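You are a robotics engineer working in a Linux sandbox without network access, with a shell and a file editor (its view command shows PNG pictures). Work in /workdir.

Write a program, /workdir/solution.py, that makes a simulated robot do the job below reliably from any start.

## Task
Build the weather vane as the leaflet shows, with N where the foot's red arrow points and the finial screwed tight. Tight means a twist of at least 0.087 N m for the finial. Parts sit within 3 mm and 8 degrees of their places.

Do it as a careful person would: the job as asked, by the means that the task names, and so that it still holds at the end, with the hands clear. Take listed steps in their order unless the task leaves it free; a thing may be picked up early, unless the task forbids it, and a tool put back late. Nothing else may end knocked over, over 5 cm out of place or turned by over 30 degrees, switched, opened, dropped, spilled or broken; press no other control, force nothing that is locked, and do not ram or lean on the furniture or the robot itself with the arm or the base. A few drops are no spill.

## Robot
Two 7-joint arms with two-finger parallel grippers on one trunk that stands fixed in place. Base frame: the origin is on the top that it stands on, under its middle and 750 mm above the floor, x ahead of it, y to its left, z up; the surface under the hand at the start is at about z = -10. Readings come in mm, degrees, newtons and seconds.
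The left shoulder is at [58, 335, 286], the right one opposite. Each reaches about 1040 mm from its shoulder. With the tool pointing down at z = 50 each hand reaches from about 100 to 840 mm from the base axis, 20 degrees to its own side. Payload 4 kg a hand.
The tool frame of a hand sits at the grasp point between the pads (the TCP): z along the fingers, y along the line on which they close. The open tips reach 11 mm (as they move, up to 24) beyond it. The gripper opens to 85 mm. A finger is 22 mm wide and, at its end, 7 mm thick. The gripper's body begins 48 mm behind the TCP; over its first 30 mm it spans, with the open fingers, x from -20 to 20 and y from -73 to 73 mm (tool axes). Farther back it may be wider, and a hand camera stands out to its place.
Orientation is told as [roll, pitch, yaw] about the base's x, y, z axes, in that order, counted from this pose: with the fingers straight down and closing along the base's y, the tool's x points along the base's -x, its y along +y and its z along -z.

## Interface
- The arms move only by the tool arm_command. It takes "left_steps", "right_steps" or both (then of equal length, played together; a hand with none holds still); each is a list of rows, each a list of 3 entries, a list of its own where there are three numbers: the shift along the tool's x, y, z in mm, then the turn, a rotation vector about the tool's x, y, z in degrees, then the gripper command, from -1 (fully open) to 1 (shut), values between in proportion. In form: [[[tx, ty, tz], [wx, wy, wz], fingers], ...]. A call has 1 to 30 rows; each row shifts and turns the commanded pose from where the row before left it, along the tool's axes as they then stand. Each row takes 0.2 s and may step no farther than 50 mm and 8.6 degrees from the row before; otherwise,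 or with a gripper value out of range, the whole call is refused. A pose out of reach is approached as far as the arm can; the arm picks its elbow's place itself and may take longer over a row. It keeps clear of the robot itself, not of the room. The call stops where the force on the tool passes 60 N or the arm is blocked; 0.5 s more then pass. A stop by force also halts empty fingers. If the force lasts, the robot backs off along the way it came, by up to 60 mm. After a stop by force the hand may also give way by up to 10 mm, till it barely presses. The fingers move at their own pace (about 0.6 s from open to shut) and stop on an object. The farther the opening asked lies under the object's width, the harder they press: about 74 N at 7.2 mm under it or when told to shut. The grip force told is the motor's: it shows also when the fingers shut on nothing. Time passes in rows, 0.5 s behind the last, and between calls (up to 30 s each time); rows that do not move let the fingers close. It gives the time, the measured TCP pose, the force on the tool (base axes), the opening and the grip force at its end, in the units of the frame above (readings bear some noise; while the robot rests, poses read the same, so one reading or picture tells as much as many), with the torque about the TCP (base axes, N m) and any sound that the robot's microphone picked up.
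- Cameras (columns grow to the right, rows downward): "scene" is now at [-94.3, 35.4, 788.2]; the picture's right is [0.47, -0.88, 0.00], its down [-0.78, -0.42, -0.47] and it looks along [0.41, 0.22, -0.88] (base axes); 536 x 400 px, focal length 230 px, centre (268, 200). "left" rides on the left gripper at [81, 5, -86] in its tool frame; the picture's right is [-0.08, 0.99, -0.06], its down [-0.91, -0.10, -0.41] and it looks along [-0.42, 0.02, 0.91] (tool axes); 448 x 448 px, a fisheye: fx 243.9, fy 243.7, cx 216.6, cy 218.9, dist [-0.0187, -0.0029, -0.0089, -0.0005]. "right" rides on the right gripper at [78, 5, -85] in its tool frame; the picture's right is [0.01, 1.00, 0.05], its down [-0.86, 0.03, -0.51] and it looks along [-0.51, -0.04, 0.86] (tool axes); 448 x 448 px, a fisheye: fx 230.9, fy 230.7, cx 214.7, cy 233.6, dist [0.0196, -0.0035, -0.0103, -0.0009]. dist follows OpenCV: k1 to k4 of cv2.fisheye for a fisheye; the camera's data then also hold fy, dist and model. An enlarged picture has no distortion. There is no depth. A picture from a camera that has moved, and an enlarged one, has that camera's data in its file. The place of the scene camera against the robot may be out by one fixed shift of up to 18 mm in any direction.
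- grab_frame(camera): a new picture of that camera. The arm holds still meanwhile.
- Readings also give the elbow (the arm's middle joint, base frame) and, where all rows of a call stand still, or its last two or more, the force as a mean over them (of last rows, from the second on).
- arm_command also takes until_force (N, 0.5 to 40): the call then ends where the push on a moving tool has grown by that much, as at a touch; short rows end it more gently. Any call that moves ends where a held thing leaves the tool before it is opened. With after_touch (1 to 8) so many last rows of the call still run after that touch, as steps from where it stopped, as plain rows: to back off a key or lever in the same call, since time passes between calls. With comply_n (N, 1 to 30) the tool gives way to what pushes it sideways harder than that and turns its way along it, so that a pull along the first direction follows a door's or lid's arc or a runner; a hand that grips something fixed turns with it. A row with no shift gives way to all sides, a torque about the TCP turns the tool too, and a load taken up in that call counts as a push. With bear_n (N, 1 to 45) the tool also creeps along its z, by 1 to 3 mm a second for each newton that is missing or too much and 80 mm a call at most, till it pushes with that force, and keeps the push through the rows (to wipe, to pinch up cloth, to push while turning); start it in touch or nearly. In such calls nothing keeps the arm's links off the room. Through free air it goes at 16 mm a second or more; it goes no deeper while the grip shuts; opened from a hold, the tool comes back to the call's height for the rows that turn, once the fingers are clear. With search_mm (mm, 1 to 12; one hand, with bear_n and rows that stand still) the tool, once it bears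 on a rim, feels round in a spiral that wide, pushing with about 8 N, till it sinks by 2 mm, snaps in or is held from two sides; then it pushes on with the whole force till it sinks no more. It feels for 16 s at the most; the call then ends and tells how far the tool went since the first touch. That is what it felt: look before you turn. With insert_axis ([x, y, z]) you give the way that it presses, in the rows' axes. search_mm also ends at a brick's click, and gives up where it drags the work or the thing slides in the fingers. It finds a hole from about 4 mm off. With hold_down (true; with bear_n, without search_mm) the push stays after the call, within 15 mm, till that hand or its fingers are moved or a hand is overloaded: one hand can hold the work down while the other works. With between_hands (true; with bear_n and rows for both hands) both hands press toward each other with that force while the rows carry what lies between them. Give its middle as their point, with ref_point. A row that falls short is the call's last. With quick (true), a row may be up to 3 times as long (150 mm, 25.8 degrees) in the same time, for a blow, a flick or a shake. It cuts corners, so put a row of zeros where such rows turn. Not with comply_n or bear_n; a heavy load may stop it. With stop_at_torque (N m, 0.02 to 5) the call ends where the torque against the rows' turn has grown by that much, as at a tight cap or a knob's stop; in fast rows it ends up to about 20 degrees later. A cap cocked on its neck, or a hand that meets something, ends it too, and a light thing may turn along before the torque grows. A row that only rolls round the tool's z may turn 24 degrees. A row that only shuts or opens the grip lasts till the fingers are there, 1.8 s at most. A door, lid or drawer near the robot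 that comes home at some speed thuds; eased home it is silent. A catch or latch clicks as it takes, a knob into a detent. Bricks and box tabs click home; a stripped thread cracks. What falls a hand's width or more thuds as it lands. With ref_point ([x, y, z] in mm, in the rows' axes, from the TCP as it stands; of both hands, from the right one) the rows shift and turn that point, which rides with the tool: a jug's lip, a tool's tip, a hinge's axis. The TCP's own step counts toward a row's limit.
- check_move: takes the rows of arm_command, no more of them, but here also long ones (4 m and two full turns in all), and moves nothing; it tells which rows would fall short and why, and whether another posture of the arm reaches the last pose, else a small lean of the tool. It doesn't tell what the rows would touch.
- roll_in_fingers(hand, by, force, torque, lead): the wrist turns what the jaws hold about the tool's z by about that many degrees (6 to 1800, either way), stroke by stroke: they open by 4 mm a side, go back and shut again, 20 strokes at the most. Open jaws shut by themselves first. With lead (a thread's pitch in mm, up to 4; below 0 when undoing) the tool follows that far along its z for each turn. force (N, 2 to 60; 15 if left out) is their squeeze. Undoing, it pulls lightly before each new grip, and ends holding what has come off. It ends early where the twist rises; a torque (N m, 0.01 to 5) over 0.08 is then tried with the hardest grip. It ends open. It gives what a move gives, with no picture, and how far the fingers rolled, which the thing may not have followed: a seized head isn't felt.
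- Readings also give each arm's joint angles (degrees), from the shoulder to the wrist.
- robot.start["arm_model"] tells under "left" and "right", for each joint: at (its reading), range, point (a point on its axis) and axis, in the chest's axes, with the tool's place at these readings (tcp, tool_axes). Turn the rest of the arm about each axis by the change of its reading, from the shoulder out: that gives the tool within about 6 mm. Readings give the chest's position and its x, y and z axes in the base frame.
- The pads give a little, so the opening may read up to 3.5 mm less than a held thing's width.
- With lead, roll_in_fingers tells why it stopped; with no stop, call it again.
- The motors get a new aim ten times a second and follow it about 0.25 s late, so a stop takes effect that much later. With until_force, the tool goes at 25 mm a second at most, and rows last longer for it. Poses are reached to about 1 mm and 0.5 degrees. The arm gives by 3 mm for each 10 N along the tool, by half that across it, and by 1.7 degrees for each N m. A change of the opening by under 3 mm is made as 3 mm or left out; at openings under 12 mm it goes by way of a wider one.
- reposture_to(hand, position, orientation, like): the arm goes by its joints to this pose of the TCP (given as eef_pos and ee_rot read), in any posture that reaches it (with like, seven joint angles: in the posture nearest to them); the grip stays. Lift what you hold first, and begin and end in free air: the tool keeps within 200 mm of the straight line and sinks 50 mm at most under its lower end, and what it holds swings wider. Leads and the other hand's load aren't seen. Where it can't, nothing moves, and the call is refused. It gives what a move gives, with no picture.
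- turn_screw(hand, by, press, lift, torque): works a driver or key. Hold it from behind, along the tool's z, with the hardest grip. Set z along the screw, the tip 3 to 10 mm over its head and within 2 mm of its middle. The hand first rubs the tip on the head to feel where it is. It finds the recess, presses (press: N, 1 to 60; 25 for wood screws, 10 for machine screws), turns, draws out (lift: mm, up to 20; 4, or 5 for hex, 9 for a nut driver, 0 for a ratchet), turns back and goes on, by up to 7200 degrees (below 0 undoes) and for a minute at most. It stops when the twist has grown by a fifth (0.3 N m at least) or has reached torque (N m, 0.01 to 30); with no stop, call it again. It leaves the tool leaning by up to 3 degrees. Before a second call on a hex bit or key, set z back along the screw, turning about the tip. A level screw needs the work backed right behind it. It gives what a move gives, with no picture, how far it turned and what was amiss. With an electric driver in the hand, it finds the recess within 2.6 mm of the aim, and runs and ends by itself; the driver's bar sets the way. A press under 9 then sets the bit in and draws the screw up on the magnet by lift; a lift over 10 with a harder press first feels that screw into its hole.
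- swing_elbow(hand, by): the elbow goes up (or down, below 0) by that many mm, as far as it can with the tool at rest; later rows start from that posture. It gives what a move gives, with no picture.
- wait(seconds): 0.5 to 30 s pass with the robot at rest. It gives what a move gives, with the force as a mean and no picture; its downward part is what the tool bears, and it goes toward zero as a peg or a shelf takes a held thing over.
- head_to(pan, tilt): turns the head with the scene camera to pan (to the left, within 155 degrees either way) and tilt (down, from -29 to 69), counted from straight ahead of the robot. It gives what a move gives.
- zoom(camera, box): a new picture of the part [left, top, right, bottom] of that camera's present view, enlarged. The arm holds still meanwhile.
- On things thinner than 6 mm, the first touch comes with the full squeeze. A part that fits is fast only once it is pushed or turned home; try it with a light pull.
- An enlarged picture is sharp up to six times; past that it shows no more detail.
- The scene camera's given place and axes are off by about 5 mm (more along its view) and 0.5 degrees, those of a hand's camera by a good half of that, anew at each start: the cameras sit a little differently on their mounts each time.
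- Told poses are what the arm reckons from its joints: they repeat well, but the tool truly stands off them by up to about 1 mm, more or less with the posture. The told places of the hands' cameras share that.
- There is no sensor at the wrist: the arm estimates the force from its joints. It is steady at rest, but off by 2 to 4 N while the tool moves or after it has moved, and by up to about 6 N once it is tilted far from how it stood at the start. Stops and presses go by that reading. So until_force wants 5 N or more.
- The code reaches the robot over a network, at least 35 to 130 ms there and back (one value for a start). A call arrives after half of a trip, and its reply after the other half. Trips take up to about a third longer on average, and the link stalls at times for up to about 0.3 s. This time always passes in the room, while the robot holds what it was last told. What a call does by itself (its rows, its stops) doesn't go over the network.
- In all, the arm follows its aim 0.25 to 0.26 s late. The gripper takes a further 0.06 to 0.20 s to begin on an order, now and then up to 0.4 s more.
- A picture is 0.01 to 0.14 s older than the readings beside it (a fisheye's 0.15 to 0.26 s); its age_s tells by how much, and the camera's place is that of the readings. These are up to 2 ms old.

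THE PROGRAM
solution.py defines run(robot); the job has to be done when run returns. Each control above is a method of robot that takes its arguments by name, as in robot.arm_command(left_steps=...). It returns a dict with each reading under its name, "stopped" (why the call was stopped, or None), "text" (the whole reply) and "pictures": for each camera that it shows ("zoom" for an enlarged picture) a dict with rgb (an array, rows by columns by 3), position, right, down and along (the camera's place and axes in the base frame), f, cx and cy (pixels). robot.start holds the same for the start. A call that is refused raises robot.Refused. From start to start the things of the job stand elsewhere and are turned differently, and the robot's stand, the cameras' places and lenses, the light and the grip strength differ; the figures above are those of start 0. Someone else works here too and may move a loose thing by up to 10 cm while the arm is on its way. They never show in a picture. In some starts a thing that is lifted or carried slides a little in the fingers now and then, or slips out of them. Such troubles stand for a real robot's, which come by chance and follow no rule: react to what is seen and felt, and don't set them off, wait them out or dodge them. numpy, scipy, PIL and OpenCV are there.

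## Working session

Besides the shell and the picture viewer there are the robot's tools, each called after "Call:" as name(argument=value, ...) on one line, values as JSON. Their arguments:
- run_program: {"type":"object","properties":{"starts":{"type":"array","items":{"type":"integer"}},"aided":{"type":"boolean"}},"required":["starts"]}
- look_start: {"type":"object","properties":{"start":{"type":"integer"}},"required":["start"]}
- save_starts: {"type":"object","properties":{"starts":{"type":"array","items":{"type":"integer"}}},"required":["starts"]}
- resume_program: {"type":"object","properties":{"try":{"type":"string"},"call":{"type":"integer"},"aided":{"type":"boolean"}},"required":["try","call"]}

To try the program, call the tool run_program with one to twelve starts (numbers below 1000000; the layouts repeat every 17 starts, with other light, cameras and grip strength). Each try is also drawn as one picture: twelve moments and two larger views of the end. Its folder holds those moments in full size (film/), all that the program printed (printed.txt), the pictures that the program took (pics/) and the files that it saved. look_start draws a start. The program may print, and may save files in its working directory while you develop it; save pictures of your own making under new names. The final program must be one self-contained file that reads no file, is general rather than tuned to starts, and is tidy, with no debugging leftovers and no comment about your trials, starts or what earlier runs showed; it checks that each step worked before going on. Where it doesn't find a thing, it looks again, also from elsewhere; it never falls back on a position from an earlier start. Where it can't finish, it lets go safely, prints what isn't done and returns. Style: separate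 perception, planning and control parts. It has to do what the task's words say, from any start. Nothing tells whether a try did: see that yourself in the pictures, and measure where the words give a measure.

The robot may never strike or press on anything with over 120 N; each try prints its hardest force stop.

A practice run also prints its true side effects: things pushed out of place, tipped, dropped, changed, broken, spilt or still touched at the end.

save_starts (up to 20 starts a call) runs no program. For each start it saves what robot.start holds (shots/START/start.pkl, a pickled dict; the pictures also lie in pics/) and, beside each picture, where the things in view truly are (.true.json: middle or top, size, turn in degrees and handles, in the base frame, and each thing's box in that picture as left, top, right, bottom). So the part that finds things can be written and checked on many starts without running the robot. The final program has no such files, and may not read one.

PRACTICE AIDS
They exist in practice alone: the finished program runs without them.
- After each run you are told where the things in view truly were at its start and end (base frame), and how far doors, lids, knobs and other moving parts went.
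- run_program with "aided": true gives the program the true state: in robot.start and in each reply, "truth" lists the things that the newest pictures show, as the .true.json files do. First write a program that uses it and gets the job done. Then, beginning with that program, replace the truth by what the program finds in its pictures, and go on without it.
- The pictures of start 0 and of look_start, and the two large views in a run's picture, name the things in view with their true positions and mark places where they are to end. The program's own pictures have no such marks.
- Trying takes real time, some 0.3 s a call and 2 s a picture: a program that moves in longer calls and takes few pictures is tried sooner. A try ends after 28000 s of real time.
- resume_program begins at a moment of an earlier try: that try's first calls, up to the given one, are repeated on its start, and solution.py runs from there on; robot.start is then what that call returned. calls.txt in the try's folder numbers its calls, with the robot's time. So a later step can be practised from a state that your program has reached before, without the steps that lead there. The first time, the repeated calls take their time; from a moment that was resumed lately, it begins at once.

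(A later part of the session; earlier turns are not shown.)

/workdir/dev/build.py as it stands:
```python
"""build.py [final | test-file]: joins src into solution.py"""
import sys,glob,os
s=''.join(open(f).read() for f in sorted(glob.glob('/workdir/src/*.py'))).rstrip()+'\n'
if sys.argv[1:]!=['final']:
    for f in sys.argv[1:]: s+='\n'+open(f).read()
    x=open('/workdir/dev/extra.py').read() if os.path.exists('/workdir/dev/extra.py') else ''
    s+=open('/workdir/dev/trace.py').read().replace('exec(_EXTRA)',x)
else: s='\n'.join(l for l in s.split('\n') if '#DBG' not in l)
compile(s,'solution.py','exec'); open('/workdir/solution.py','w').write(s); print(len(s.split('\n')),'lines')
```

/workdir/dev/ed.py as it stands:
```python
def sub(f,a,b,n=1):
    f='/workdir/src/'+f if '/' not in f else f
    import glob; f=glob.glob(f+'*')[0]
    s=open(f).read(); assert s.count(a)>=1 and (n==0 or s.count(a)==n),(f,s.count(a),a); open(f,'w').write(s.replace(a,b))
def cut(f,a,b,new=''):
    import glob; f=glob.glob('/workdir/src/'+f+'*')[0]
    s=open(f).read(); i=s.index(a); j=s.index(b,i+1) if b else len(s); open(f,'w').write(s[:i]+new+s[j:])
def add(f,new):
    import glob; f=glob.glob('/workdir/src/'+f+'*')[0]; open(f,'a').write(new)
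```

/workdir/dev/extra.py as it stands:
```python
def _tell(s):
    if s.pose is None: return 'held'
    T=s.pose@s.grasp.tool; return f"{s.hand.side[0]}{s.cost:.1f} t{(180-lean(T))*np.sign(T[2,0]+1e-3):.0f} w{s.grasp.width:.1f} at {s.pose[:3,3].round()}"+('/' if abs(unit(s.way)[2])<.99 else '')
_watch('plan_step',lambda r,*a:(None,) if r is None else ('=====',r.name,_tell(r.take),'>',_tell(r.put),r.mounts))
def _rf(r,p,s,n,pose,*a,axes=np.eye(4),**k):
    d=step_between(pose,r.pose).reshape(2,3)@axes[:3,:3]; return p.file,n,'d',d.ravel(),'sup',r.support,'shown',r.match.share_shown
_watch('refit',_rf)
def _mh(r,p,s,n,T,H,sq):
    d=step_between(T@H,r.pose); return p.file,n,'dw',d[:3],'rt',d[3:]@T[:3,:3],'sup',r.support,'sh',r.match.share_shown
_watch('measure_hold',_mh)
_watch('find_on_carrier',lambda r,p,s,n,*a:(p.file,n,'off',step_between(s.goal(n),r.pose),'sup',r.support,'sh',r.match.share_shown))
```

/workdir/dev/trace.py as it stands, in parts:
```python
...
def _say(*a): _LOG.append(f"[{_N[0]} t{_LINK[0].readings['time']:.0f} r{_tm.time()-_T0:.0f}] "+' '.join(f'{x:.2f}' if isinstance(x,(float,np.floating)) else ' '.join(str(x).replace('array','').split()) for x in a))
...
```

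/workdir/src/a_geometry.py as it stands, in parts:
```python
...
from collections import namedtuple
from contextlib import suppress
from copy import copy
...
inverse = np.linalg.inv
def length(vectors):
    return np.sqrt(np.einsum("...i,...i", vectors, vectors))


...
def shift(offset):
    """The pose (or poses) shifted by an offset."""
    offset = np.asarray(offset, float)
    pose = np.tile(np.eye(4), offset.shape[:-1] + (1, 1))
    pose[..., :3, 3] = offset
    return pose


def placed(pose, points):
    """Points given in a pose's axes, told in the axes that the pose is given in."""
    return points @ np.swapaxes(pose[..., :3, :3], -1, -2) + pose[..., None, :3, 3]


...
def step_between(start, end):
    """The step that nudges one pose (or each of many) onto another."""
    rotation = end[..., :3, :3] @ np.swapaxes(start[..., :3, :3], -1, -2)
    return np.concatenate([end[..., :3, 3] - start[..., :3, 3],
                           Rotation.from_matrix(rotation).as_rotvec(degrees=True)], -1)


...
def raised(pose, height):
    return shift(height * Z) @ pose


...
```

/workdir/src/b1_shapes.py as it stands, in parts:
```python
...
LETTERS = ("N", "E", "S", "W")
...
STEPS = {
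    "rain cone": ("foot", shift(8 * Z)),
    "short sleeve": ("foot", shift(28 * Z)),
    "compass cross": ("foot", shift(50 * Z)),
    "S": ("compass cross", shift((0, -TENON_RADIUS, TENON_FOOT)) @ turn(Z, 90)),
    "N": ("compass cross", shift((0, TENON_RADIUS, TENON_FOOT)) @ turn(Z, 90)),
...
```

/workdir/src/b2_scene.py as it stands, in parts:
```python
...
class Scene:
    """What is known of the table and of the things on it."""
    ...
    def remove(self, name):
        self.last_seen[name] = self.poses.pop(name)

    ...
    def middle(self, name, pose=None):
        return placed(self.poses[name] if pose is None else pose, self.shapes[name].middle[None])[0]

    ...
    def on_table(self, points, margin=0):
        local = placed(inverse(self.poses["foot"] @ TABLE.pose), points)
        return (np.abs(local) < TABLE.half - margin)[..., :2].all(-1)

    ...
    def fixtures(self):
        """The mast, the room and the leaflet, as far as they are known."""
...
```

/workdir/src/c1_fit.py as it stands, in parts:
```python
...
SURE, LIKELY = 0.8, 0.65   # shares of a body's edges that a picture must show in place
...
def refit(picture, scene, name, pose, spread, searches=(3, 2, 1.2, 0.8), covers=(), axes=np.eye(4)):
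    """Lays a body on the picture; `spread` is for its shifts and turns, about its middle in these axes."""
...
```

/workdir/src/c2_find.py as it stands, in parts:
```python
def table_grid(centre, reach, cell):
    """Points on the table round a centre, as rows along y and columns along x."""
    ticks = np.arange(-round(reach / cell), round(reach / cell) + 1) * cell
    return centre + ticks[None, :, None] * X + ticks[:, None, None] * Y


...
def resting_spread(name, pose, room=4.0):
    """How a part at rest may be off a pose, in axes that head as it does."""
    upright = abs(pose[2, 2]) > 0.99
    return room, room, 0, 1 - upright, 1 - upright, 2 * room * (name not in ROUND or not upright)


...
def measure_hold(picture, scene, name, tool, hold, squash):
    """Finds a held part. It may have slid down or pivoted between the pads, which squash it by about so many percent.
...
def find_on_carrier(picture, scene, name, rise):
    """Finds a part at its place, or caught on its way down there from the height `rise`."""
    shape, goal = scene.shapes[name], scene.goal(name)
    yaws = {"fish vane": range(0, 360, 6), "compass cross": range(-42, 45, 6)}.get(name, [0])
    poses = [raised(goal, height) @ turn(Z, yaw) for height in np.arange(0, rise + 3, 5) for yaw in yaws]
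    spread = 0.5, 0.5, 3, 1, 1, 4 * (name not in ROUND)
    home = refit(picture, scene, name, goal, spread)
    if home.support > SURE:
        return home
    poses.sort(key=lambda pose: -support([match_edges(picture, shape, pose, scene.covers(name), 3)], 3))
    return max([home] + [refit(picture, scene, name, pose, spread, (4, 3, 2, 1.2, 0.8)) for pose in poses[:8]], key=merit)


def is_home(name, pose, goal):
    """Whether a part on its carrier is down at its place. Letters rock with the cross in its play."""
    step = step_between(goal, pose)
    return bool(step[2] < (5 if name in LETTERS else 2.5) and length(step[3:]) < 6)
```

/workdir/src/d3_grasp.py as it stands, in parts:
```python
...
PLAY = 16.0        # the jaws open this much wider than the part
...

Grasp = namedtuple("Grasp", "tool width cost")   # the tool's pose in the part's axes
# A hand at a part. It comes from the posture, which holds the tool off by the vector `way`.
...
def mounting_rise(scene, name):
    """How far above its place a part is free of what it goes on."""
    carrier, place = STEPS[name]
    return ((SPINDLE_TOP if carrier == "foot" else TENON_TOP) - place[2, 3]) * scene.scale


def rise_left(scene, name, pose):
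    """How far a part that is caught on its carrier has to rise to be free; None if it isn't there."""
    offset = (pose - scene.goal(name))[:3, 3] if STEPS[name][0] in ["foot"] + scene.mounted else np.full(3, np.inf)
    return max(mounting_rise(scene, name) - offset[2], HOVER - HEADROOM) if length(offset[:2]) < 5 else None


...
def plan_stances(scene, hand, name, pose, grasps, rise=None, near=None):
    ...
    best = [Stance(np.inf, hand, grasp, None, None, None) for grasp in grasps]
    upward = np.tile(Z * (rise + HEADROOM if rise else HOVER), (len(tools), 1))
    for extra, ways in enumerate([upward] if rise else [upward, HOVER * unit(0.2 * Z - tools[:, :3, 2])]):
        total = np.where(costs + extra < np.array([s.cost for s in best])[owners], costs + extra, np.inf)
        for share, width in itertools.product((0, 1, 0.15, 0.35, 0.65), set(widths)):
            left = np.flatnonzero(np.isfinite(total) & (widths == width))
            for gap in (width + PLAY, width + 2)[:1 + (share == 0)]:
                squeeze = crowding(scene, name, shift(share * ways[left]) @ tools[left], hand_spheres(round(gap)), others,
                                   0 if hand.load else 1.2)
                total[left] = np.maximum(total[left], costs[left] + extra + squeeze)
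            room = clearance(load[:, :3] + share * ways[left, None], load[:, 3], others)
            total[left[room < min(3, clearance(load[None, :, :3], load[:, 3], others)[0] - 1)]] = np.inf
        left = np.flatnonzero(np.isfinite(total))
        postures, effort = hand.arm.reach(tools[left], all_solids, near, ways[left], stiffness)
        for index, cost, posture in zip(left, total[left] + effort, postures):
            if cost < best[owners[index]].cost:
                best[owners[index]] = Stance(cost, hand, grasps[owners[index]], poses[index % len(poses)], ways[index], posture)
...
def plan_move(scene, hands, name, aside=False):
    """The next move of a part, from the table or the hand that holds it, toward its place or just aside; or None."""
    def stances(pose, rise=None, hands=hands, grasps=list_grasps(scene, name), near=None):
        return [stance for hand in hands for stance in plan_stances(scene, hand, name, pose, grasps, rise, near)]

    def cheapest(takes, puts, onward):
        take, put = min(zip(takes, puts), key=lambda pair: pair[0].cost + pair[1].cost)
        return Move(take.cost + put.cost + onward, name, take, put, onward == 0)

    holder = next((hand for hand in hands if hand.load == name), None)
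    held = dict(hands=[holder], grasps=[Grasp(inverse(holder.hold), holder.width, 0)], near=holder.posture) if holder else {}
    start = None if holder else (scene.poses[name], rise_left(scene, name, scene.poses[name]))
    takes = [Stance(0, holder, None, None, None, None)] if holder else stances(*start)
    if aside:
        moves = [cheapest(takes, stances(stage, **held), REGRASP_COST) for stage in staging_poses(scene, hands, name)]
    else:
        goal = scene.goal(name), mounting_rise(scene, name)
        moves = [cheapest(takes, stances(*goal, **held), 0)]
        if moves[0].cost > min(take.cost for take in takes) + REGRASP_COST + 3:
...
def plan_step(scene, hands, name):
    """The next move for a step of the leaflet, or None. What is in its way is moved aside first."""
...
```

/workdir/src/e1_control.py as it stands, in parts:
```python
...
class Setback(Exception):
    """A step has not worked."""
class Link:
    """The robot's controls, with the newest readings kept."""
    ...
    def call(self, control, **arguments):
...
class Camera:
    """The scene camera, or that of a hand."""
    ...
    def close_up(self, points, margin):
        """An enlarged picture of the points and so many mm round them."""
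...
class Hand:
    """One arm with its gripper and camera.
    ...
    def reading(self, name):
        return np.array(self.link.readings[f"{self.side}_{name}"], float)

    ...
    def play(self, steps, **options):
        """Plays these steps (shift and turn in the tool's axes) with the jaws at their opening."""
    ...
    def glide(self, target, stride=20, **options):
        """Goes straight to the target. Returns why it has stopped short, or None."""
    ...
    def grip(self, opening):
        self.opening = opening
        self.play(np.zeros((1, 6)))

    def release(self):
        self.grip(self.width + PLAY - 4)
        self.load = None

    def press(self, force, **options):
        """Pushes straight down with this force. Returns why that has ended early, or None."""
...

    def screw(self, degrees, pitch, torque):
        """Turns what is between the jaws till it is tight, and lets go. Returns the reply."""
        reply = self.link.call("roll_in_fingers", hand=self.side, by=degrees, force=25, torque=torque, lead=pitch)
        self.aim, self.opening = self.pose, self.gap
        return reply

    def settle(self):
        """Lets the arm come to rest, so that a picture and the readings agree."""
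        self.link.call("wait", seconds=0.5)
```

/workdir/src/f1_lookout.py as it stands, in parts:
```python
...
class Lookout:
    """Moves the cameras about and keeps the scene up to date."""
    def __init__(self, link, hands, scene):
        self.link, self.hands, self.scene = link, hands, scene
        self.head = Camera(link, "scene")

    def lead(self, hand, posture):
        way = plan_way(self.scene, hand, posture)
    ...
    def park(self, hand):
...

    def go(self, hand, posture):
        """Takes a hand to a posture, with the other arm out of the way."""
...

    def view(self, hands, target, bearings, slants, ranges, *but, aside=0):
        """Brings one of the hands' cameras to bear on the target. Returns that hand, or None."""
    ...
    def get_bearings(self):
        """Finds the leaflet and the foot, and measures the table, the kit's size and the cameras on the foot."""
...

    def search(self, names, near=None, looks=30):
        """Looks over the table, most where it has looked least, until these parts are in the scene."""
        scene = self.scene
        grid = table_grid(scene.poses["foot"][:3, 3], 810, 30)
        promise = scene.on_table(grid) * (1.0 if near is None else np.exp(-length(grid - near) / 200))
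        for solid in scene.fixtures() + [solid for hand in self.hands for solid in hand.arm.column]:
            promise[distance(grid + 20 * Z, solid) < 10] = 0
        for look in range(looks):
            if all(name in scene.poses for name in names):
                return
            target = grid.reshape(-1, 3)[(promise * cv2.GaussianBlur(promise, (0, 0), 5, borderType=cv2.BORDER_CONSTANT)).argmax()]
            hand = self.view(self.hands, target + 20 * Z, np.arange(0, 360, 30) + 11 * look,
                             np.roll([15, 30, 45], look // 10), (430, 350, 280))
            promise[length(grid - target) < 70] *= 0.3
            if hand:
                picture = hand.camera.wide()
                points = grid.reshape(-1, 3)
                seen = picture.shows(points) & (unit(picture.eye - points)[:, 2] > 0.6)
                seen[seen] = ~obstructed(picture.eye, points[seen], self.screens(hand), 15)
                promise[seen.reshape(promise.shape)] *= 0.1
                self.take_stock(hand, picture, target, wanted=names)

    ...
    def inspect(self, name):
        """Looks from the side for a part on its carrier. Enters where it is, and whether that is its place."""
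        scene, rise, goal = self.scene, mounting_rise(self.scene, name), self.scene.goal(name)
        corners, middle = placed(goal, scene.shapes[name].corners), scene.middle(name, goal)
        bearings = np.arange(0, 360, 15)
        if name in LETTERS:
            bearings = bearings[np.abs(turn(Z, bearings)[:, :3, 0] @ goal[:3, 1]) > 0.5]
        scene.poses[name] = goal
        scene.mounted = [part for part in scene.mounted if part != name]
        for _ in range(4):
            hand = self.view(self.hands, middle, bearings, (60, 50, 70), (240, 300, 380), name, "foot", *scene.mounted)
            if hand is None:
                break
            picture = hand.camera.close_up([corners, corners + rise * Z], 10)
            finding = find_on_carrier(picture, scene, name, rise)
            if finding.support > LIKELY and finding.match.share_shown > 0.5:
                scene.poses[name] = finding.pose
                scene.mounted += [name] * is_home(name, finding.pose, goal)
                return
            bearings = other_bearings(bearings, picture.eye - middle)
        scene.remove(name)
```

```bash
cd /workdir && for s in 0 1; do W=150 dev/lg start$s | sed '/===== finial/,$d' | grep -E "find_on|SETB|bear_n|STOP" | grep -v "no way there"; W=480 dev/lg start$s "===== finial" | grep -vE "identify|u10|REFUSED|no way there" | head -$((36-s*4)); done
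```

```text
[162] find_on_carrier#94 p65 rain cone off [-0.1 0. -0.1 0. 0. 0. ] sup 0.84 sh 0.62
[188] find_on_carrier#102 p70 short sleeve off [ 0.1 -0. -0.6 0. -0. 0. ] sup 0.80 sh 0.68
[212] find_on_carrier#110 p75 compass cross off [-0. 0.1 -0.2 0.1 0.1 -0.3] sup 0.86 sh 0.85
[227] SETBACK the S has slipped out
[254] SETBACK the S has slipped out
[284] STOP reposture_to the held thing left the tool
[284] SETBACK the left arm has not got on its way
[321] find_on_carrier#183 p117 S off [-1.1 0.7 -3.4 -1.1 -0.7 1.7] sup 0.73 sh 0.94
[349] find_on_carrier#191 p122 N off [ 1. -0.2 -0.1 -0.7 -0.3 0.9] sup 0.87 sh 1.00
[375] find_on_carrier#199 p127 W off [ 1.1 -0. -2.7 -1.5 0.9 0.8] sup 0.83 sh 0.97
[402] find_on_carrier#207 p132 E off [ 1. -0.5 0.8 0.1 -0.4 0.2] sup 0.97 sh 1.00
[431] find_on_carrier#215 p137 copper ball off [ 0.1 0.1 -0.2 -0. 0. -0. ] sup 0.83 sh 0.79
[454] find_on_carrier#223 p142 long sleeve off [ 0.3 0.2 -0.6 -0. 0. -0. ] sup 0.84 sh 0.80
[477] find_on_carrier#231 p147 bearing ring off [-0.6 0.3 0.8 0. -0. 0. ] sup 0.93 sh 0.83
[502] find_on_carrier#239 p152 fish vane off [ 0.1 0.1 1.8 0.4 -0.1 -1.1] sup 0.87 sh 0.87
[502] plan_step#240 ===== finial r8.1 t64 w28.9 at [123. -57. 9.] > r3.1 t-45 w28.9 at [306. -18. -9.] False
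[503]  r 1 [380.3 179.0 250.1] F [-2.5 -0.4 -0.4] gap 45.10 0.10  
[508]  r 1 [130.1 -27.8 94.7] F [0.2 -2.4 -0.2] gap 45.10 0.10  
[509] refit#241 p153 finial d [-0.8 0.5 -0.2 0.5 -0.2 -0.3] sup 0.94 sh 1.00
[511] refit#242 p154 finial d [ 0.2 -0. -0.1 0.3 -0.1 0.1] sup 0.94 sh 1.00
[513]  r 1 [129.1 -27.5 15.6] F [-1.3 -3.9 -0.2] gap 27.30 60.00  
[514]  r 7 [129.6 -27.1 95.8] F [-2.0 -3.1 -4.4] gap 27.30 60.10  
[515] measure_hold#243 p155 finial dw [ 0.2 0.4 -0. ] rt [ 0. -0. -0.] sup 0.96 sh 0.75
[515] plan_step#244 ===== finial held > r4.6 t-45 w28.9 at [306. -18. -9.] False
[519] measure_hold#245 p156 finial dw [-0.4 -0.2 0. ] rt [ 0. -0. -0.] sup 0.96 sh 0.75
[520]  r 3 [298.1 -5.3 40.6] F [-2.3 -2.6 0.1] gap 27.30 60.00  
[521]  r 9 u7 [298.4 -5.0 16.8] F [-1.5 -1.5 3.0] gap 27.30 59.60  
[522]  r 1 [298.4 -5.0 15.5] F [-1.8 -2.1 1.6] gap 41.20 0.10  
[523]  r 6 [298.0 -5.1 95.8] F [-1.9 -2.9 0.9] gap 41.20 0.00  
[523] plan_step#246 ===== finial l0.7 t0 w28.9 at [306. -18. -9.] > l0.7 t0 w28.9 at [306. 282. 181.] True
[524]  l 1 [250.2 328.8 827.4] F [0.1 -1.3 0.5] gap 44.70 0.00  
[532]  l 1 [305.6 -18.5 98.5] F [-1.5 -1.0 0.8] gap 44.70 0.00  
[533] refit#247 p157 finial d [ 1. -1.2 0. 0. 0. 0. ] sup 0.95 sh 1.00
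[535] refit#248 p158 finial d [-0.4 0.1 0. 0. 0. 0. ] sup 0.94 sh 1.00
[537]  l 1 [306.5 -19.5 18.8] F [-1.0 -1.0 1.7] gap 29.20 73.20  
[538]  l 7 [306.3 -18.9 99.3] F [0.2 -0.8 -2.4] gap 29.20 73.70  
[539] measure_hold#249 p159 finial dw [-0.7 -0.2 -0. ] rt [0. 0. 0.] sup 0.93 sh 0.85
[539] plan_step#250 ===== finial held > l0.9 t0 w28.9 at [306. 282. 181.] True
[541]  l 1 [306.5 282.4 244.4] F [-1.0 -1.9 -1.4] gap 29.20 73.50  
[542] measure_hold#251 p160 finial dw [-0.2 0.3 -0. ] rt [0. 0. 0.] sup 0.94 sh 0.85
[542] refit#252 p160 foot d [-0.1 0.1 0. 0. 0. 0. ] sup 0.33 sh 0.04
[543]  l 1 [306.4 281.2 244.8] F [-0.9 -1.8 -1.0] gap 29.20 73.80  
[544] left 11.93 rise 10.65 xy [-1. 0.3]
[545]  roll l 0 {'by': 1800 'force': 25 'torque': 0.14 'lead': 1.5} [305.3 281.7 217.8] F [-1.3 -0.5 -0.7] gap 41.20 0.00  fingers rolled: 740.0 | strokes: 5
[546]  roll l 0 {'by': 1800 'force': 25 'torque': 0.14 'lead': 1.5} [305.6 281.6 215.4] F [-1.4 -1.0 -1.2] gap 41.20 0.10  fingers rolled: 720.0 | strokes: 5
[547]  l 1 [305.6 281.6 215.4] F [-1.3 -0.9 -1.1] gap 41.20 0.10  
[548]  l 3 [306.0 281.7 244.4] F [-1.4 -1.0 0.0] gap 41.20 0.00  
[552] find_on_carrier#253 p161 finial off [-0.4 0.1 5.6 -0.3 0.1 0. ] sup 0.97 sh 1.00
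[552] plan_step#254 ===== finial l0.3 t0 w28.9 at [305. 282. 187.] > l0.6 t0 w28.9 at [306. 282. 181.] True
[553]  l 1 [258.4 157.0 266.5] F [-1.7 0.5 -0.6] gap 45.10 0.10  
[555]  l 1 [305.4 281.9 294.6] F [-0.9 -2.7 0.3] gap 45.10 0.10  
[148] find_on_carrier#82 p56 rain cone off [ 0.3 -0.1 -0. 0. -0.2 -0. ] sup 0.84 sh 0.64
[184] find_on_carrier#90 p61 short sleeve off [-0. 0. 0.1 0. -0. 0. ] sup 0.86 sh 0.81
[214] find_on_carrier#98 p66 compass cross off [-0.2 -0.2 0.5 0.1 -0.1 -0. ] sup 0.94 sh 0.94
[243] find_on_carrier#106 p71 S off [-0.3 0.1 -2.2 0.1 -0.2 0.7] sup 0.30 sh 0.98
[247] find_on_carrier#107 p72 S off [-0.3 0. 8. -0.1 0.3 -1.1] sup 0.35 sh 1.00
[254] find_on_carrier#108 p73 S off [-0.8 -0.6 -3.1 -1.6 -1.5 0.4] sup 0.96 sh 0.97
[280] find_on_carrier#116 p78 N off [ 1.1 -0.6 0.2 -0.7 0.3 0.6] sup 0.96 sh 1.00
[305] find_on_carrier#124 p83 W off [-0. 0.1 -3.4 0.1 0.6 7.6] sup 0.45 sh 0.96
[308] find_on_carrier#125 p84 W off [ 0.7 1. -4.5 -1.1 2.5 -0.1] sup 0.90 sh 1.00
[330] find_on_carrier#133 p89 E off [ 0.3 -0.5 0.2 -0.4 -0.1 -0.8] sup 0.89 sh 1.00
[353] find_on_carrier#141 p94 copper ball off [ 0.3 -0.1 0.6 0. 0. -0. ] sup 0.62 sh 0.86
[356] find_on_carrier#142 p95 copper ball off [ 0.1 -0.1 0.8 0. 0. -0. ] sup 0.72 sh 0.86
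[388] find_on_carrier#150 p100 long sleeve off [ 0. 0.1 1.5 -0. 0. -0. ] sup 0.91 sh 0.86
[412] find_on_carrier#158 p105 bearing ring off [ 0.2 -0.1 1. 0. -0. -0. ] sup 0.93 sh 0.82
[434] find_on_carrier#166 p110 fish vane off [ 0.1 -0. 0.9 -0. 0.3 0. ] sup 0.74 sh 0.95
[434] plan_step#167 ===== finial r2.1 t10 w29.5 at [115. 195. 14.] > r0.5 t10 w29.5 at [247. 8. 14.] False
[435]  r 1 [249.6 -328.7 827.5] F [-2.7 3.2 -1.8] gap 45.10 0.10  
[440]  r 1 [107.9 186.0 109.4] F [-1.4 0.8 -0.8] gap 45.10 0.00  
[441] refit#168 p111 finial d [ 0.2 0.3 0.1 0.1 -0.1 -0.3] sup 0.94 sh 1.00
[443] refit#169 p112 finial d [-0.1 0.2 0. 0.1 -0.1 -0.1] sup 0.93 sh 1.00
[445]  r 1 [108.7 187.0 28.9] F [-3.5 -0.1 0.1] gap 29.50 73.40  
[446]  r 7 [108.1 186.4 109.1] F [-0.9 1.7 -2.1] gap 29.50 73.50  
[447] measure_hold#170 p113 finial dw [-0.7 -0.8 0. ] rt [-0. 0. -0.] sup 0.91 sh 0.87
[447] plan_step#171 ===== finial held > r1.3 t10 w29.5 at [288. -8. 14.] False
[451] measure_hold#172 p114 finial dw [-0.2 0.6 0.6] rt [-0. 1.6 -0. ] sup 0.92 sh 0.86
[452]  r 3 [282.4 0.0 53.5] F [-2.6 0.9 -0.6] gap 29.50 72.30  
[453]  r 9 u7 [283.1 -0.1 28.2] F [-1.7 0.7 -0.4] gap 29.50 72.10  
[454]  r 1 [283.1 -0.1 28.2] F [-1.7 0.3 0.0] gap 42.00 0.10  
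[455]  r 6 [283.0 0.5 108.2] F [-2.2 0.6 -1.7] gap 42.00 0.00  
[455] plan_step#173 ===== finial l1.2 t1 w29.5 at [288. -8. 14.] > l0.4 t1 w29.5 at [428. 492. 14.] False
[456]  l 1 [249.4 328.6 827.0] F [2.6 -1.8 -2.6] gap 45.60 0.10  
[461]  l 1 [283.3 -0.7 109.9] F [1.6 -1.1 0.1] gap 45.60 0.10  
[462] refit#174 p115 finial d [ 6.1 2.8 -0.2 0.4 0.4 6.4] sup 0.77 sh 1.00
[462] SETBACK the finial has moved
[462] plan_step#175 ===== finial l1.3 t0 w29.5 at [294. -6. 14.] > l0.4 t1 w29.5 at [428. 492. 14.] False
[463]  l 1 [283.3 -0.7 109.9] F [1.6 -1.1 0.1] gap 45.60 0.00  
[465]  l 1 [288.9 0.9 109.7] F [-0.1 -1.5 -0.7] gap 45.60 0.10  
[466] refit#176 p116 finial d [ 0.2 0.1 -0.2 0.4 0.3 0.4] sup 0.84 sh 1.00
[468] refit#177 p117 finial d [ 0.1 -0.2 -0.1 0.3 0.2 -0.2] sup 0.89 sh 1.00
[470]  l 1 [289.0 0.4 29.9] F [0.6 0.0 -0.1] gap 28.10 60.10  
[471]  l 7 [288.8 0.9 109.7] F [0.1 -0.6 -2.9] gap 28.10 60.20  
[472] measure_hold#178 p118 finial dw [-0. 0.1 -0. ] rt [ 0. -0. 0.] sup 0.89 sh 0.76
[472] plan_step#179 ===== finial held > l1.3 t1 w29.5 at [428. 492. 14.] False
[477] measure_hold#180 p119 finial dw [ 0.1 -0.5 -0.5] rt [ 0. -1.4 0. ] sup 0.91 sh 0.76
[478]  l 3 [423.3 500.3 53.9] F [0.1 -1.0 -0.8] gap 27.60 59.80  
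[479]  l 9 u7 [423.2 500.1 30.5] F [-0.4 -1.1 3.8] gap 27.60 60.00  
[480]  l 1 [423.1 500.1 30.4] F [0.2 -0.8 -0.6] gap 41.50 0.00  
```

```bash
cd /workdir && W=330 dev/lg start0 "#254" | grep -vE "identify|REFUSED|no way there" | head -24 | cut -c1-330; grep -h roll runs/022*/log.txt | cut -c1-400 | tail -n +3; W=400 dev/lg start1 "#179" | grep -E "=====|STOP|SETB|left|find_on|passed" | grep -v "no way th" | head -20;  W=200 dev/lg start0 "===== S" | grep -E "=====|STOP|SETB|left the|identify"| grep -v "no way th" | head -40 | grep -vE "sup 0.[0-5]|None"
```

```text
[552] plan_step#254 ===== finial l0.3 t0 w28.9 at [305. 282. 187.] > l0.6 t0 w28.9 at [306. 282. 181.] True
[553]  l 1 [258.4 157.0 266.5] F [-1.7 0.5 -0.6] gap 45.10 0.10  
[555]  l 1 [305.4 281.9 294.6] F [-0.9 -2.7 0.3] gap 45.10 0.10  
[556] refit#255 p162 finial d [-0.4 -0. 0. 0. 0. 0. ] sup 0.95 sh 1.00
[557]  l 11 u10 [305.4 281.8 242.5] F [-1.7 -2.5 1.3] gap 45.10 0.00  
[558] refit#256 p163 finial d [-0.2 -0. 0. 0. 0. 0. ] sup 0.95 sh 1.00
[559]  l 6 u10 [305.6 281.8 214.2] F [-1.0 -2.2 1.9] gap 45.10 0.00  
[560]  l 1 [305.5 282.0 214.4] F [-1.7 -1.2 2.4] gap 29.20 72.50  
[561]  l 7 [305.0 281.1 258.0] F [0.5 -2.2 0.8] gap 18.50 0.10 the held thing left the tool 
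[561] SETBACK the finial has slipped out
[565] find_on_carrier#257 p164 finial off [-0.6 0.3 5.8 -0.3 0.1 -0. ] sup 0.96 sh 1.00
[565] plan_step#258 ===== finial l0.3 t0 w28.9 at [305. 282. 187.] > l0.6 t0 w28.9 at [306. 282. 181.] True
[566]  l 1 [258.6 156.7 266.7] F [0.3 -1.1 -1.2] gap 45.10 0.10  
[568]  l 1 [305.4 282.2 294.7] F [-1.4 -2.0 -0.5] gap 45.10 0.00  
[569] refit#259 p165 finial d [-0.2 -0.4 0. 0. 0. 0. ] sup 0.95 sh 1.00
[570]  l 11 u10 [304.9 282.1 243.3] F [-1.4 -2.3 0.3] gap 45.10 0.10  
[571] refit#260 p166 finial d [-0.3 0.2 0. 0. 0. 0. ] sup 0.94 sh 1.00
[572]  l 6 u10 [304.8 282.1 215.1] F [-1.0 -1.6 0.3] gap 45.10 0.10  
[573]  l 1 [305.2 281.8 215.1] F [0.9 -3.1 0.5] gap 26.90 60.00  
[574]  l 7 [304.5 282.6 257.3] F [-1.2 -1.8 -0.2] gap 18.50 0.10 the held thing left the tool 
[574] SETBACK the finial has slipped out
[578] find_on_carrier#261 p167 finial off [-0.5 0.2 5.6 -0.3 0.1 0. ] sup 0.97 sh 1.00
[578] plan_step#262 ===== finial l0.3 t0 w28.9 at [305. 282. 187.] > l0.6 t0 w28.9 at [306. 282. 181.] True
[579]  l 1 [258.4 157.1 266.5] F [-0.7 0.6 0.0] gap 45.10 0.00  
[535 t1084 r950]  roll l 0 {'by': 1800, 'force': 25, 'torque': 0.14, 'lead': 1.5} [376.9, 230.5, 222.8] F [1.7, -0.9, -0.4] gap 42.50 0.10  fingers rolled: 790.0 | strokes: 5
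[536 t1148 r1003]  roll l 0 {'by': 1800, 'force': 25, 'torque': 0.14, 'lead': 1.5} [377.2, 230.3, 220.1] F [0.0, -1.4, -1.1] gap 41.50 0.00  fingers rolled: 800.0 | strokes: 5
[472] plan_step#179 ===== finial held > l1.3 t1 w29.5 at [428. 492. 14.] False
[481] plan_step#181 ===== finial l4.5 t64 w29.5 at [428. 492. 14.] > l3.2 t-45 w29.5 at [417. 510. -5.] False
[492]  l 7 [410.8 518.5 65.1] F [2.2 -1.3 -4.0] gap 16.30 0.00 the held thing left the tool 
[492] SETBACK the finial has slipped out
[496] plan_step#186 ===== finial l4.4 t64 w29.5 at [425. 476. 14.] > l3.7 t-45 w29.5 at [277. 10. -5.] False
[506] plan_step#190 ===== finial held > l4.7 t-45 w29.5 at [277. 10. -5.] False
[517] plan_step#192 ===== finial l0.6 t0 w29.5 at [277. 10. -5.] > l0.3 t0 w29.5 at [377. 230. 189.] True
[528] plan_step#196 ===== finial held > l0.5 t-1 w29.5 at [377. 230. 189.] True
[534] left 9.48 rise 10.84 xy [-0.5 -0.6]
[544] find_on_carrier#199 p132 finial off [ 0.4 0.2 2.8 0.2 -0.1 0. ] sup 0.94 sh 1.00
[544] plan_step#200 ===== finial l0.1 t-0 w29.5 at [378. 230. 192.] > l0.4 t0 w29.5 at [377. 230. 189.] True
[554]  l 7 [376.9 229.1 222.0] F [0.7 -0.8 2.1] gap 29.30 71.30 the force on the tool passed its limit at 82 N (the readings are from after the stop) stops so far: 1 the hardest at 82 N
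[555] plan_step#204 ===== finial held > l0.1 t0 w29.5 at [377. 230. 189.] True
[556] STOP reposture_to the force on the tool passed its limit at 71 N (the readings are from after the stop)
[556] SETBACK the left arm has not got on its way
[556] plan_step#205 ===== finial held > l0.1 t0 w29.5 at [377. 230. 189.] True
[557] STOP reposture_to the force on the tool passed its limit at 72 N (the readings are from after the stop)
[557] SETBACK the left arm has not got on its way
[557] plan_step#206 ===== finial held > l0.1 t0 w29.5 at [377. 230. 189.] True
[558] STOP reposture_to the force on the tool passed its limit at 71 N (the readings are from after the stop)
[212] plan_step#111 ===== S r1.1 t9 w8.3 at [256. -66. -9.] > r0.8 t9 w8.3 at [219. 298. 53.] True
[227]  r 7 [255.4 -64.1 104.6] F [-2.5 -2.8 -0.1] gap 0.00 57.30 the held thing left the tool 
[227] SETBACK the S has slipped out
[231] identify#115 p79 [260.9 -57.4 -9.1] S [257.2 -64.9 -9.1] yaw -81.01 lean 0.00 sup 0.76 sh 1.00
[237] identify#127 p85 [103.4 59.6 -9.1] W [91.2 67.2 -9.1] yaw 167.73 lean 0.00 sup 0.93 sh 1.00
[239] identify#131 p87 [143.9 -42.4 -9.1] finial [122.6 -56.8 9. ] yaw -103.88 lean 108.75 sup 0.84 sh 1.00
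[240] identify#133 p88 [275.9 -58.9 -9.1] S [257. -64.8 -9.1] yaw -81.10 lean 0.00 sup 0.78 sh 1.00
[244] identify#135 p89 [229.9 -55.2 -9.1] S [257.1 -64.4 -9.1] yaw -80.67 lean 0.00 sup 0.88 sh 1.00
[244] plan_step#136 ===== S r1.1 t9 w8.3 at [257. -64. -9.] > r0.7 t9 w8.3 at [219. 298. 53.] True
[254]  r 7 [257.0 -63.0 121.3] F [-1.4 -0.9 -0.5] gap 0.00 59.10 the held thing left the tool 
[254] SETBACK the S has slipped out
[258] identify#140 p93 [ 311.1 -105.7 -9.1] S [292.5 -86.4 3.2] yaw -137.34 lean 97.80 sup 0.83 sh 1.00
[264] identify#152 p99 [102.6 60.8 -9.1] W [91.3 67.1 -9.1] yaw -12.28 lean 0.00 sup 0.93 sh 1.00
[265] identify#154 p100 [143.1 -45.7 -9.1] finial [122.9 -57. 9. ] yaw -104.00 lean 108.74 sup 0.82 sh 1.00
[269] identify#158 p102 [ 308.5 -101.5 -9.1] S [292. -86.8 3.7] yaw -137.46 lean 98.66 sup 0.84 sh 1.00
[269] plan_step#159 ===== S l4.9 t-18 w33.1 at [292. -87. 4.] > l4.4 t81 w33.1 at [219. 298. 53.] True
[283] plan_step#163 ===== S held > l3.9 t81 w33.1 at [219. 298. 53.] True
[284] STOP reposture_to the held thing left the tool
[284] SETBACK the left arm has not got on its way
[288] identify#165 p107 [ 270.7 -164.3 -9.1] S [ 244.4 -157.9 3.4] yaw -106.03 lean 98.19 sup 0.86 sh 1.00
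[295] identify#175 p112 [ 264.9 -165.9 -9.1] S [ 244.6 -158.2 3.6] yaw -106.24 lean 98.58 sup 0.87 sh 1.00
[295] plan_step#176 ===== S l4.8 t-18 w33.1 at [ 245. -158. 4.] > l4.3 t81 w33.1 at [219. 298. 53.] True
[305] plan_step#180 ===== S held > l3.8 t81 w33.1 at [219. 298. 53.] True
[321] plan_step#184 ===== N r1.8 t0 w8.3 at [456. 158. -9.] > r0.4 t-0 w8.3 at [392. 265. 53.] True
```

```bash
cd /workdir && cat > dev/t_x.py <<'EOF'
def run(robot):
    link=Link(robot); h=Hand(link,'left')
    for i in range(5):
        r=h.screw(1800,1.5,0.12); print({k:v for k,v in r.items() if k not in('pictures','text') and not k.startswith(('right','chest','head'))})
        if r['stopped']: break
    print(r['text'])
    h.grip(18); h.settle(); print(h.reading('moment'),h.reading('ee_rot'))
    for i in range(16):
        h.play(np.array([[0,0,0,0,0,1.5]]*2+[[0]*6]*2)); print(h.reading('moment').tolist(),h.reading('ee_rot')[2],h.gap,[l for l in link.readings['text'].split('\n') if 'sound' in l or 'heard' in l])
EOF
python3 dev/build.py dev/t_x.py
```

```text
1875 lines
```

Call:
resume_program(try="022_start1", call=536)

```text
start 1: the program ran to its end; ended at 1092 s after 20 calls; force stops 0; side effects: none; picture: runs/023_start1/film.png
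truly, at the start (base frame, mm): rain cone middle [234.0, 320.0, 6.0], turned 47.0 degrees; short sleeve middle [495.0, 223.0, 7.0], turned -38.0 degrees; compass cross middle [576.0, 352.0, 9.0], turned -114.0 degrees; copper ball middle [670.0, 672.0, 11.0], turned 164.0 degrees; long sleeve middle [450.0, 135.0, 16.0], turned -127.0 degrees; bearing ring middle [543.0, 611.0, 0.0], turned 10.0 degrees; fish vane middle [325.0, 85.0, 19.0], turned 158.0 degrees; north letter middle [225.0, 186.0, 25.0], turned 74.0 degrees; east letter middle [331.0, 358.0, 25.0], turned 50.0 degrees; south letter middle [145.0, 281.0, 25.0], turned -146.0 degrees; west letter middle [84.0, -178.0, 25.0], turned -148.0 degrees; finial middle [102.0, 179.0, 6.0], turned -131.0 degrees; leaflet middle [597.0, -18.0, 128.0], turned -139.0 degrees
truly, at the end (base frame, mm): rain cone middle [378.0, 229.0, 14.0], turned 30.0 degrees; short sleeve middle [378.0, 231.0, 36.0], turned -40.0 degrees; compass cross middle [378.0, 230.0, 62.0], turned -46.0 degrees; copper ball middle [378.0, 230.0, 92.0], turned 73.0 degrees; long sleeve middle [378.0, 230.0, 129.0], turned -114.0 degrees; bearing ring middle [378.0, 230.0, 155.0], turned -87.0 degrees; fish vane middle [378.0, 230.0, 185.0], turned -136.0 degrees; north letter middle [440.0, 165.0, 88.0], turned -46.0 degrees; east letter middle [313.0, 168.0, 88.0], turned -136.0 degrees; south letter middle [315.0, 296.0, 88.0], turned -46.0 degrees; west letter middle [443.0, 293.0, 88.0], turned -136.0 degrees; finial middle [-135.0, 61.0, 6.0], turned 98.0 degrees
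{'stopped': 'the jaws are shut, and hold nothing', 'time': 1068.4, 'left_eef_pos': [205.0, 313.6, 248.4], 'left_ee_rot': [29.7, 46.0, 57.6], 'left_force': [1.4, -0.8, -0.3], 'left_mean force': [1.36, -0.76, -0.27], 'left_moment': [0.45, 0.26, -0.11], 'left_finger_gap': 0.0, 'left_finger_force': 39.3, 'left_joint angles': [-46.1, 35.5, -53.0, 112.4, 2.1, 92.8, 120.8], 'left_elbow': [221.2, 509.1, 631.0], 'fingers rolled': 0.0, 'strokes': 0}
time: 1068.4
left_eef_pos: [205.0, 313.6, 248.4]
left_ee_rot: [29.7, 46.0, 57.6]
left_force: [1.4, -0.8, -0.3]
left_mean force: [1.36, -0.76, -0.27]
left_moment: [0.45, 0.26, -0.11]
left_finger_gap: 0.0
left_finger_force: 39.3
left_joint angles: [-46.1, 35.5, -53.0, 112.4, 2.1, 92.8, 120.8]
left_elbow: [221.2, 509.1, 631.0]
right_eef_pos: [249.7, -328.8, 827.3]
right_ee_rot: [-0.3, 62.9, 179.7]
right_force: [-2.7, 3.5, -2.6]
right_mean force: [-2.85, 3.53, -2.44]
right_moment: [-0.2, -0.73, -0.24]
right_finger_gap: 41.3
right_finger_force: 0.1
right_joint angles: [1.0, -24.9, -0.4, 41.8, 1.1, 100.2, -0.7]
right_elbow: [-116.9, -338.0, 666.9]
chest position: [-0.0, -0.0, 285.9]
chest axes: [[1.0, 0.0, 0.0], [0.0, 1.0, 0.0], [0.0, 0.0, 1.0]]
head pan, tilt: [0.1, 52.0]
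fingers rolled: 0.0
strokes: 0
stopped: the jaws are shut, and hold nothing
[ 0.5  0.2 -0.1] [29.8 46.  57.6]
[0.65, 0.09, -0.08] 53.7 18.0 []
[0.42, 0.13, -0.08] 49.5 18.0 []
[0.45, 0.28, -0.19] 45.7 18.0 []
[0.43, 0.3, -0.06] 41.2 18.0 []
[0.37, 0.07, 0.23] 36.3 18.0 []
[0.41, 0.16, 0.09] 31.6 18.0 []
[0.48, -0.06, 0.08] 27.1 18.0 []
[0.36, 0.05, -0.06] 22.1 18.0 []
[0.31, 0.31, -0.06] 16.7 18.0 []
[0.48, 0.18, 0.09] 12.4 18.0 []
[0.35, 0.27, -0.01] 7.2 18.0 []
[0.44, 0.3, -0.07] 2.5 18.0 []
[0.5, 0.12, 0.16] -2.3 18.0 []
[0.45, 0.33, 0.01] -6.9 18.0 []
[0.35, 0.16, 0.01] -11.1 18.0 []
[0.42, 0.25, -0.01] -15.3 18.0 []
setbacks 0 [20 t1092 r679]  arm_ l
```

```bash
cd /workdir && cat > src/f2_fitter.py <<'EOF'
SQUEEZE, SOFT_SQUEEZE = 11.0, 6.0   # the jaws are asked to shut this far under a part's width; the rain cone gives
THREAD_PITCH = 1.35
TWIST = 0.12                        # N m, safely over the 0.087 that counts as tight
MOVES_PER_STEP = 24


class Fitter:
    """Takes the parts and puts them in their places."""

    def __init__(self, lookout):
        self.lookout, self.hands, self.scene = lookout, lookout.hands, lookout.scene

    def do_step(self, name):
        """Makes one move after the other, planning anew each time, till the part is seen in its place."""
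        trouble = "the moves have run out"
        for hand in self.hands:
            hand.arm.shunned.clear()
        for _ in range(MOVES_PER_STEP):
            try:
                self.track_down(name)
                if name in self.scene.mounted:
                    return
                self.make_move(name)
            except Setback as setback:
                trouble = setback
        raise Setback(f"the {name} could not be mounted: {trouble}")

    def track_down(self, name):
        """Finds any part that has left a hand, and this one if its place isn't known."""
        scene = self.scene
        for hand in self.hands:
            if hand.load and hand.pinches:
                return
            if hand.load:
                lost, pose, hand.load = hand.load, hand.pose @ hand.hold, None
                if lost == name and length((pose - scene.goal(name))[:2, 3]) < 40:
                    self.accept(name, is_fast=name != "finial")
                self.lookout.search([lost], near=pose[:3, 3], looks=6)
        self.lookout.search([name], looks=8)

    def make_move(self, name):
        move = plan_step(self.scene, self.hands, name)
        if move is None:
            if name in self.scene.poses:
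                self.scene.remove(name)
            raise Setback("it is out of sight or out of reach")
        if move.put.hand.load:
            (self.mount if move.mounts else self.set_down)(move.name, move.put)
        elif move.name == "finial" and rise_left(self.scene, "finial", move.take.pose):
            self.screw_again(move.take)
        else:
            self.take(move.name, move.take)

    def accept(self, name, is_fast=True):
        if self.lookout.inspect(name) and is_fast:
            self.scene.mounted.append(name)

    def confirm(self, hand, name, pose):
        """Where exactly the part is that was thought to rest at this pose."""
        scene = self.scene
        picture = hand.camera.close_up(placed(pose, scene.shapes[name].corners), 15)
        finding = refit(picture, scene, name, pose, resting_spread(name, pose), (6, 4, 3, 2, 1.2, 0.8))
        if finding.support < LIKELY:
            scene.remove(name)
            raise Setback(f"the {name} is not where it was")
        scene.poses[name] = finding.pose
        if length(step_between(pose, finding.pose)) > 8:
            raise Setback(f"the {name} has moved")
        return finding.pose

    @contextmanager
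    def around(self, name, stance):
        """Brings the open jaws round a part, by sight, and afterwards takes the hand back."""
        hand, grasp, pose = stance.hand, stance.grasp, stance.pose
        hand.grip(grasp.width + PLAY)
        self.lookout.go(hand, stance.posture)
        hand.glide(shift(stance.way) @ pose @ grasp.tool)
        try:
            for share in (0.35, 0):
                pose = self.confirm(hand, name, pose)
                if hand.glide(shift(share * stance.way) @ pose @ grasp.tool, 5, until_force=10):
                    hand.arm.shunned.append(stance.posture)
                    raise Setback(f"the way to the {name} is blocked")
            yield hand
        finally:
            hand.withdraw(shift(stance.way) @ pose @ grasp.tool)

    def take(self, name, stance):
        width = stance.grasp.width
        with self.around(name, stance) as hand:
            hand.grip(width - (SOFT_SQUEEZE if name == "rain cone" else SQUEEZE))
            if not hand.pinches or hand.gap > width + 2.5:
                hand.grip(width + PLAY)
                hand.arm.shunned.append(stance.posture)
                raise Setback(f"the jaws have missed the {name}")
            hand.load, hand.hold, hand.width = name, inverse(stance.grasp.tool), width
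            self.scene.remove(name)
        self.check_hold(hand)

    def check_hold(self, hand, also=()):
        """Measures how the load sits in the hand. Returns the picture, which shows these points too."""
        scene, name = self.scene, hand.load
        if not hand.pinches:
            raise Setback("the part has left the hand")
        picture = hand.camera.close_up([*placed(hand.pose @ hand.hold, scene.shapes[name].corners), *also], 14)
        squash = max(100 * (1 - (hand.gap + 1) / hand.width), 2) if name == "rain cone" else 0
        finding = measure_hold(picture, scene, name, hand.pose, hand.hold, squash)
        if finding.support > 0.55:
            hand.hold = inverse(hand.pose) @ finding.pose
        return picture

    def set_down(self, name, stance):
        hand = stance.hand
        self.lookout.go(hand, stance.posture)
        hand.settle()
        self.check_hold(hand)
        target = stance.pose @ inverse(hand.hold)
        hand.glide(shift(0.3 * stance.way) @ target, 5, until_force=10)
        hand.glide(raised(target, -1.5), 3, until_force=7)
        hand.release()
        self.scene.poses[name] = stance.pose
        hand.withdraw(shift(stance.way) @ hand.aim)

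    def mount(self, name, stance):
        scene, hand, carrier = self.scene, stance.hand, STEPS[name][0]
        goal, rise = stance.pose, mounting_rise(scene, name)
        self.lookout.go(hand, stance.posture)
        hand.glide(shift(stance.way) @ goal @ inverse(hand.hold))
        picture = self.check_hold(hand, goal[:3, 3] + np.outer((rise, rise - 40), Z))
        seen = refit(picture, scene, carrier, scene.poses[carrier], (0.5, 0.5, 0, 0, 0, 0),
                     covers=[(scene.shapes[name], hand.pose @ hand.hold)])
        if seen.support > LIKELY:
            goal = seen.pose @ inverse(scene.poses[carrier]) @ goal
        above = shift(stance.way) @ goal @ inverse(hand.hold)
        try:
            hand.glide(above)
            self.lower(hand, goal, rise)
            is_fast = name != "finial" or self.screw_tight(hand)
            hand.release()
        finally:
            hand.withdraw(raised(hand.aim, (above - hand.aim)[2, 3]))
        self.accept(name, is_fast)

    def lower(self, hand, goal, rise):
        """Lowers the held part on its carrier till it is home, or so nearly that it slides the rest."""
        def height():
            return (hand.pose @ hand.hold - goal)[2, 3]

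        for _ in range(3):
            hand.glide(raised(hand.aim, -height() - 7), 4, until_force=10)
            _say("left", height(), "rise", rise, "xy", (hand.pose @ hand.hold - goal)[:2, 3])  #DBG
            if height() < 3 or not hand.pinches or hand.load == "finial":
                return
            is_threaded = hand.press(15, search_mm=4)
            self.check_hold(hand)
            _say("left", height())  #DBG
            if is_threaded and height() < min(12, 0.55 * rise):
                return
        raise Setback("it doesn't go home")

    @staticmethod
    def screw_tight(hand):
        """Turns the finial till it stops. Returns whether it has then borne the full twist."""
        stops = (hand.screw(1800, THREAD_PITCH, TWIST) for _ in range(6))
        return "torque" in next(filter(None, stops), "")

    def screw_again(self, stance):
        """Backs a finial that is not tight in its place off by a turn, and screws it on anew."""
        with self.around("finial", stance) as hand:
            hand.screw(-360, -THREAD_PITCH, TWIST)
            is_fast = self.screw_tight(hand)
            hand.grip(stance.grasp.width + PLAY)
        self.accept("finial", is_fast)

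    def let_go(self):
        """Puts down whatever a hand still holds, and takes both hands clear."""
        for hand in self.hands:
            with suppress(Setback):
                move = hand.load and hand.pinches and plan_move(self.scene, self.hands, hand.load, aside=True)
                if move:
                    self.set_down(move.name, move.put)
        for hand in self.hands:
            with suppress(Setback):
                self.lookout.park(hand)


def run(robot):
    link, scene = Link(robot), Scene()
    hands = [Hand(link, "left"), Hand(link, "right")]
    hands[0].other, hands[1].other = hands[::-1]
    lookout = Lookout(link, hands, scene)
    fitter = Fitter(lookout)
    try:
        lookout.get_bearings()
        lookout.search(STEPS, looks=10)
        for name in STEPS:
            if name not in ONLY: continue  #DBG
            fitter.do_step(name)
        print("The weather vane is built and its finial is tight.")
    except Setback as setback:
        print(f"Not mounted: {', '.join(name for name in STEPS if name not in scene.mounted)} ({setback}).")
    finally:
        fitter.let_go()
ONLY=STEPS  #DBG
EOF
cat > /tmp/e.py <<'EOF'
import sys; sys.path.insert(0,'/workdir/dev')
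from ed import *
sub('a_','import suppress','import contextmanager, suppress')
cut('e1','    def screw','    def settle','''    def withdraw(self, target):
        """Goes gently back to the target. A load that is stuck is left where it is."""
        if self.glide(target, 5, until_force=20) and self.load and self.pinches:
            self.release()
        self.glide(target, 5, until_force=20)

    def screw(self, degrees, pitch, torque):
        """Turns what is between the jaws along its thread. Returns why that has ended early, or None."""
        reply = self.link.call("roll_in_fingers", hand=self.side, by=degrees, force=25, torque=torque, lead=pitch)
        self.aim, self.opening = self.pose, self.gap
        return reply["stopped"]

''')
sub('f1','''Enters where it is, and whether that is its place."""''','''Enters where it is, and returns whether that is its place."""''')
sub('f1','''        scene.mounted = [part for part in scene.mounted if part != name]
''','')
sub('f1','''                scene.mounted += [name] * is_home(name, finding.pose, goal)
                return
''','''                return is_home(name, finding.pose, goal)
''')
sub('f1','''        scene.remove(name)

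''','''        scene.remove(name)
        return False

''')
sub('c2','np.arange(0, rise + 3, 5)','np.arange(-3, rise + 3, 3)')
sub('c2','return bool(step[2] < (5 if name in LETTERS else 2.5) and length(step[3:]) < 6)','return step[2] < (5 if name in LETTERS else 3.5) and length(step[3:]) < 6')
sub('d3','''Grasp = namedtuple("Grasp", "tool width cost")   # the tool's pose in the part's axes''','''# The tool's pose in the part's axes, the width and cost of the pinch, and the least room that the fingers want.
Grasp = namedtuple("Grasp", "tool width cost room", defaults=[1.2])''')
sub('d3','holder.width, 0)]','holder.width, 0, 0)]')
sub('d3','0 if hand.load else 1.2','grasps[0].room')
cut('f1','    def search','        for solid in scene.fixtures() +','''    def search(self, names, looks):
        """Looks over the table till these parts are in the scene: where they were last, and where it has looked least."""
        scene = self.scene
        grid = table_grid(scene.poses["foot"][:3, 3], 810, 30)
        traces = [scene.middle(name, scene.last_seen[name]) for name in names if name in scene.last_seen]
        promise = scene.on_table(grid) * (0.02 + sum(np.exp(-length((grid - trace)[..., :2]) / 130) for trace in traces))
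''')
sub('f1','for look in range(looks):','for look in itertools.islice(self.looks, looks):')
sub('f1','''        self.head = Camera(link, "scene")
''','''        self.head = Camera(link, "scene")
        self.looks = itertools.count()   # varies the views from one search to the next
''')
sub('f2','''                lost, pose, hand.load = hand.load, hand.pose @ hand.hold, None
                if lost == name and length((pose - scene.goal(name))[:2, 3]) < 40:''','''                lost, hand.load = hand.load, None
                scene.last_seen[lost] = hand.pose @ hand.hold
                if lost == name and length((scene.last_seen[name] - scene.goal(name))[:2, 3]) < 40:''')
sub('f2','[lost], near=pose[:3, 3], looks=6','[lost], looks=6')
sub('f1','''            hand = self.view(self.hands, target + 20 * Z, np.arange(0, 360, 30) + 11 * look,
                             np.roll([15, 30, 45], look // 10), (430, 350, 280))''','''            hand = self.view(self.hands, target + 20 * Z, np.arange(0, 360, 30) + self.chance.uniform(0, 30),
                             self.chance.permutation([15, 30, 45]) if look > 2 else (15, 30, 45), (430, 350, 280))''')
sub('f1','for look in itertools.islice(self.looks, looks):','for look in range(looks):')
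sub('f1','self.looks = itertools.count()','self.chance = np.random.default_rng(0)')
EOF
python3 /tmp/e.py; echo 'ONLY=["finial"]' > dev/t_only.py; python3 dev/build.py dev/t_only.py
```

```text
1912 lines
```

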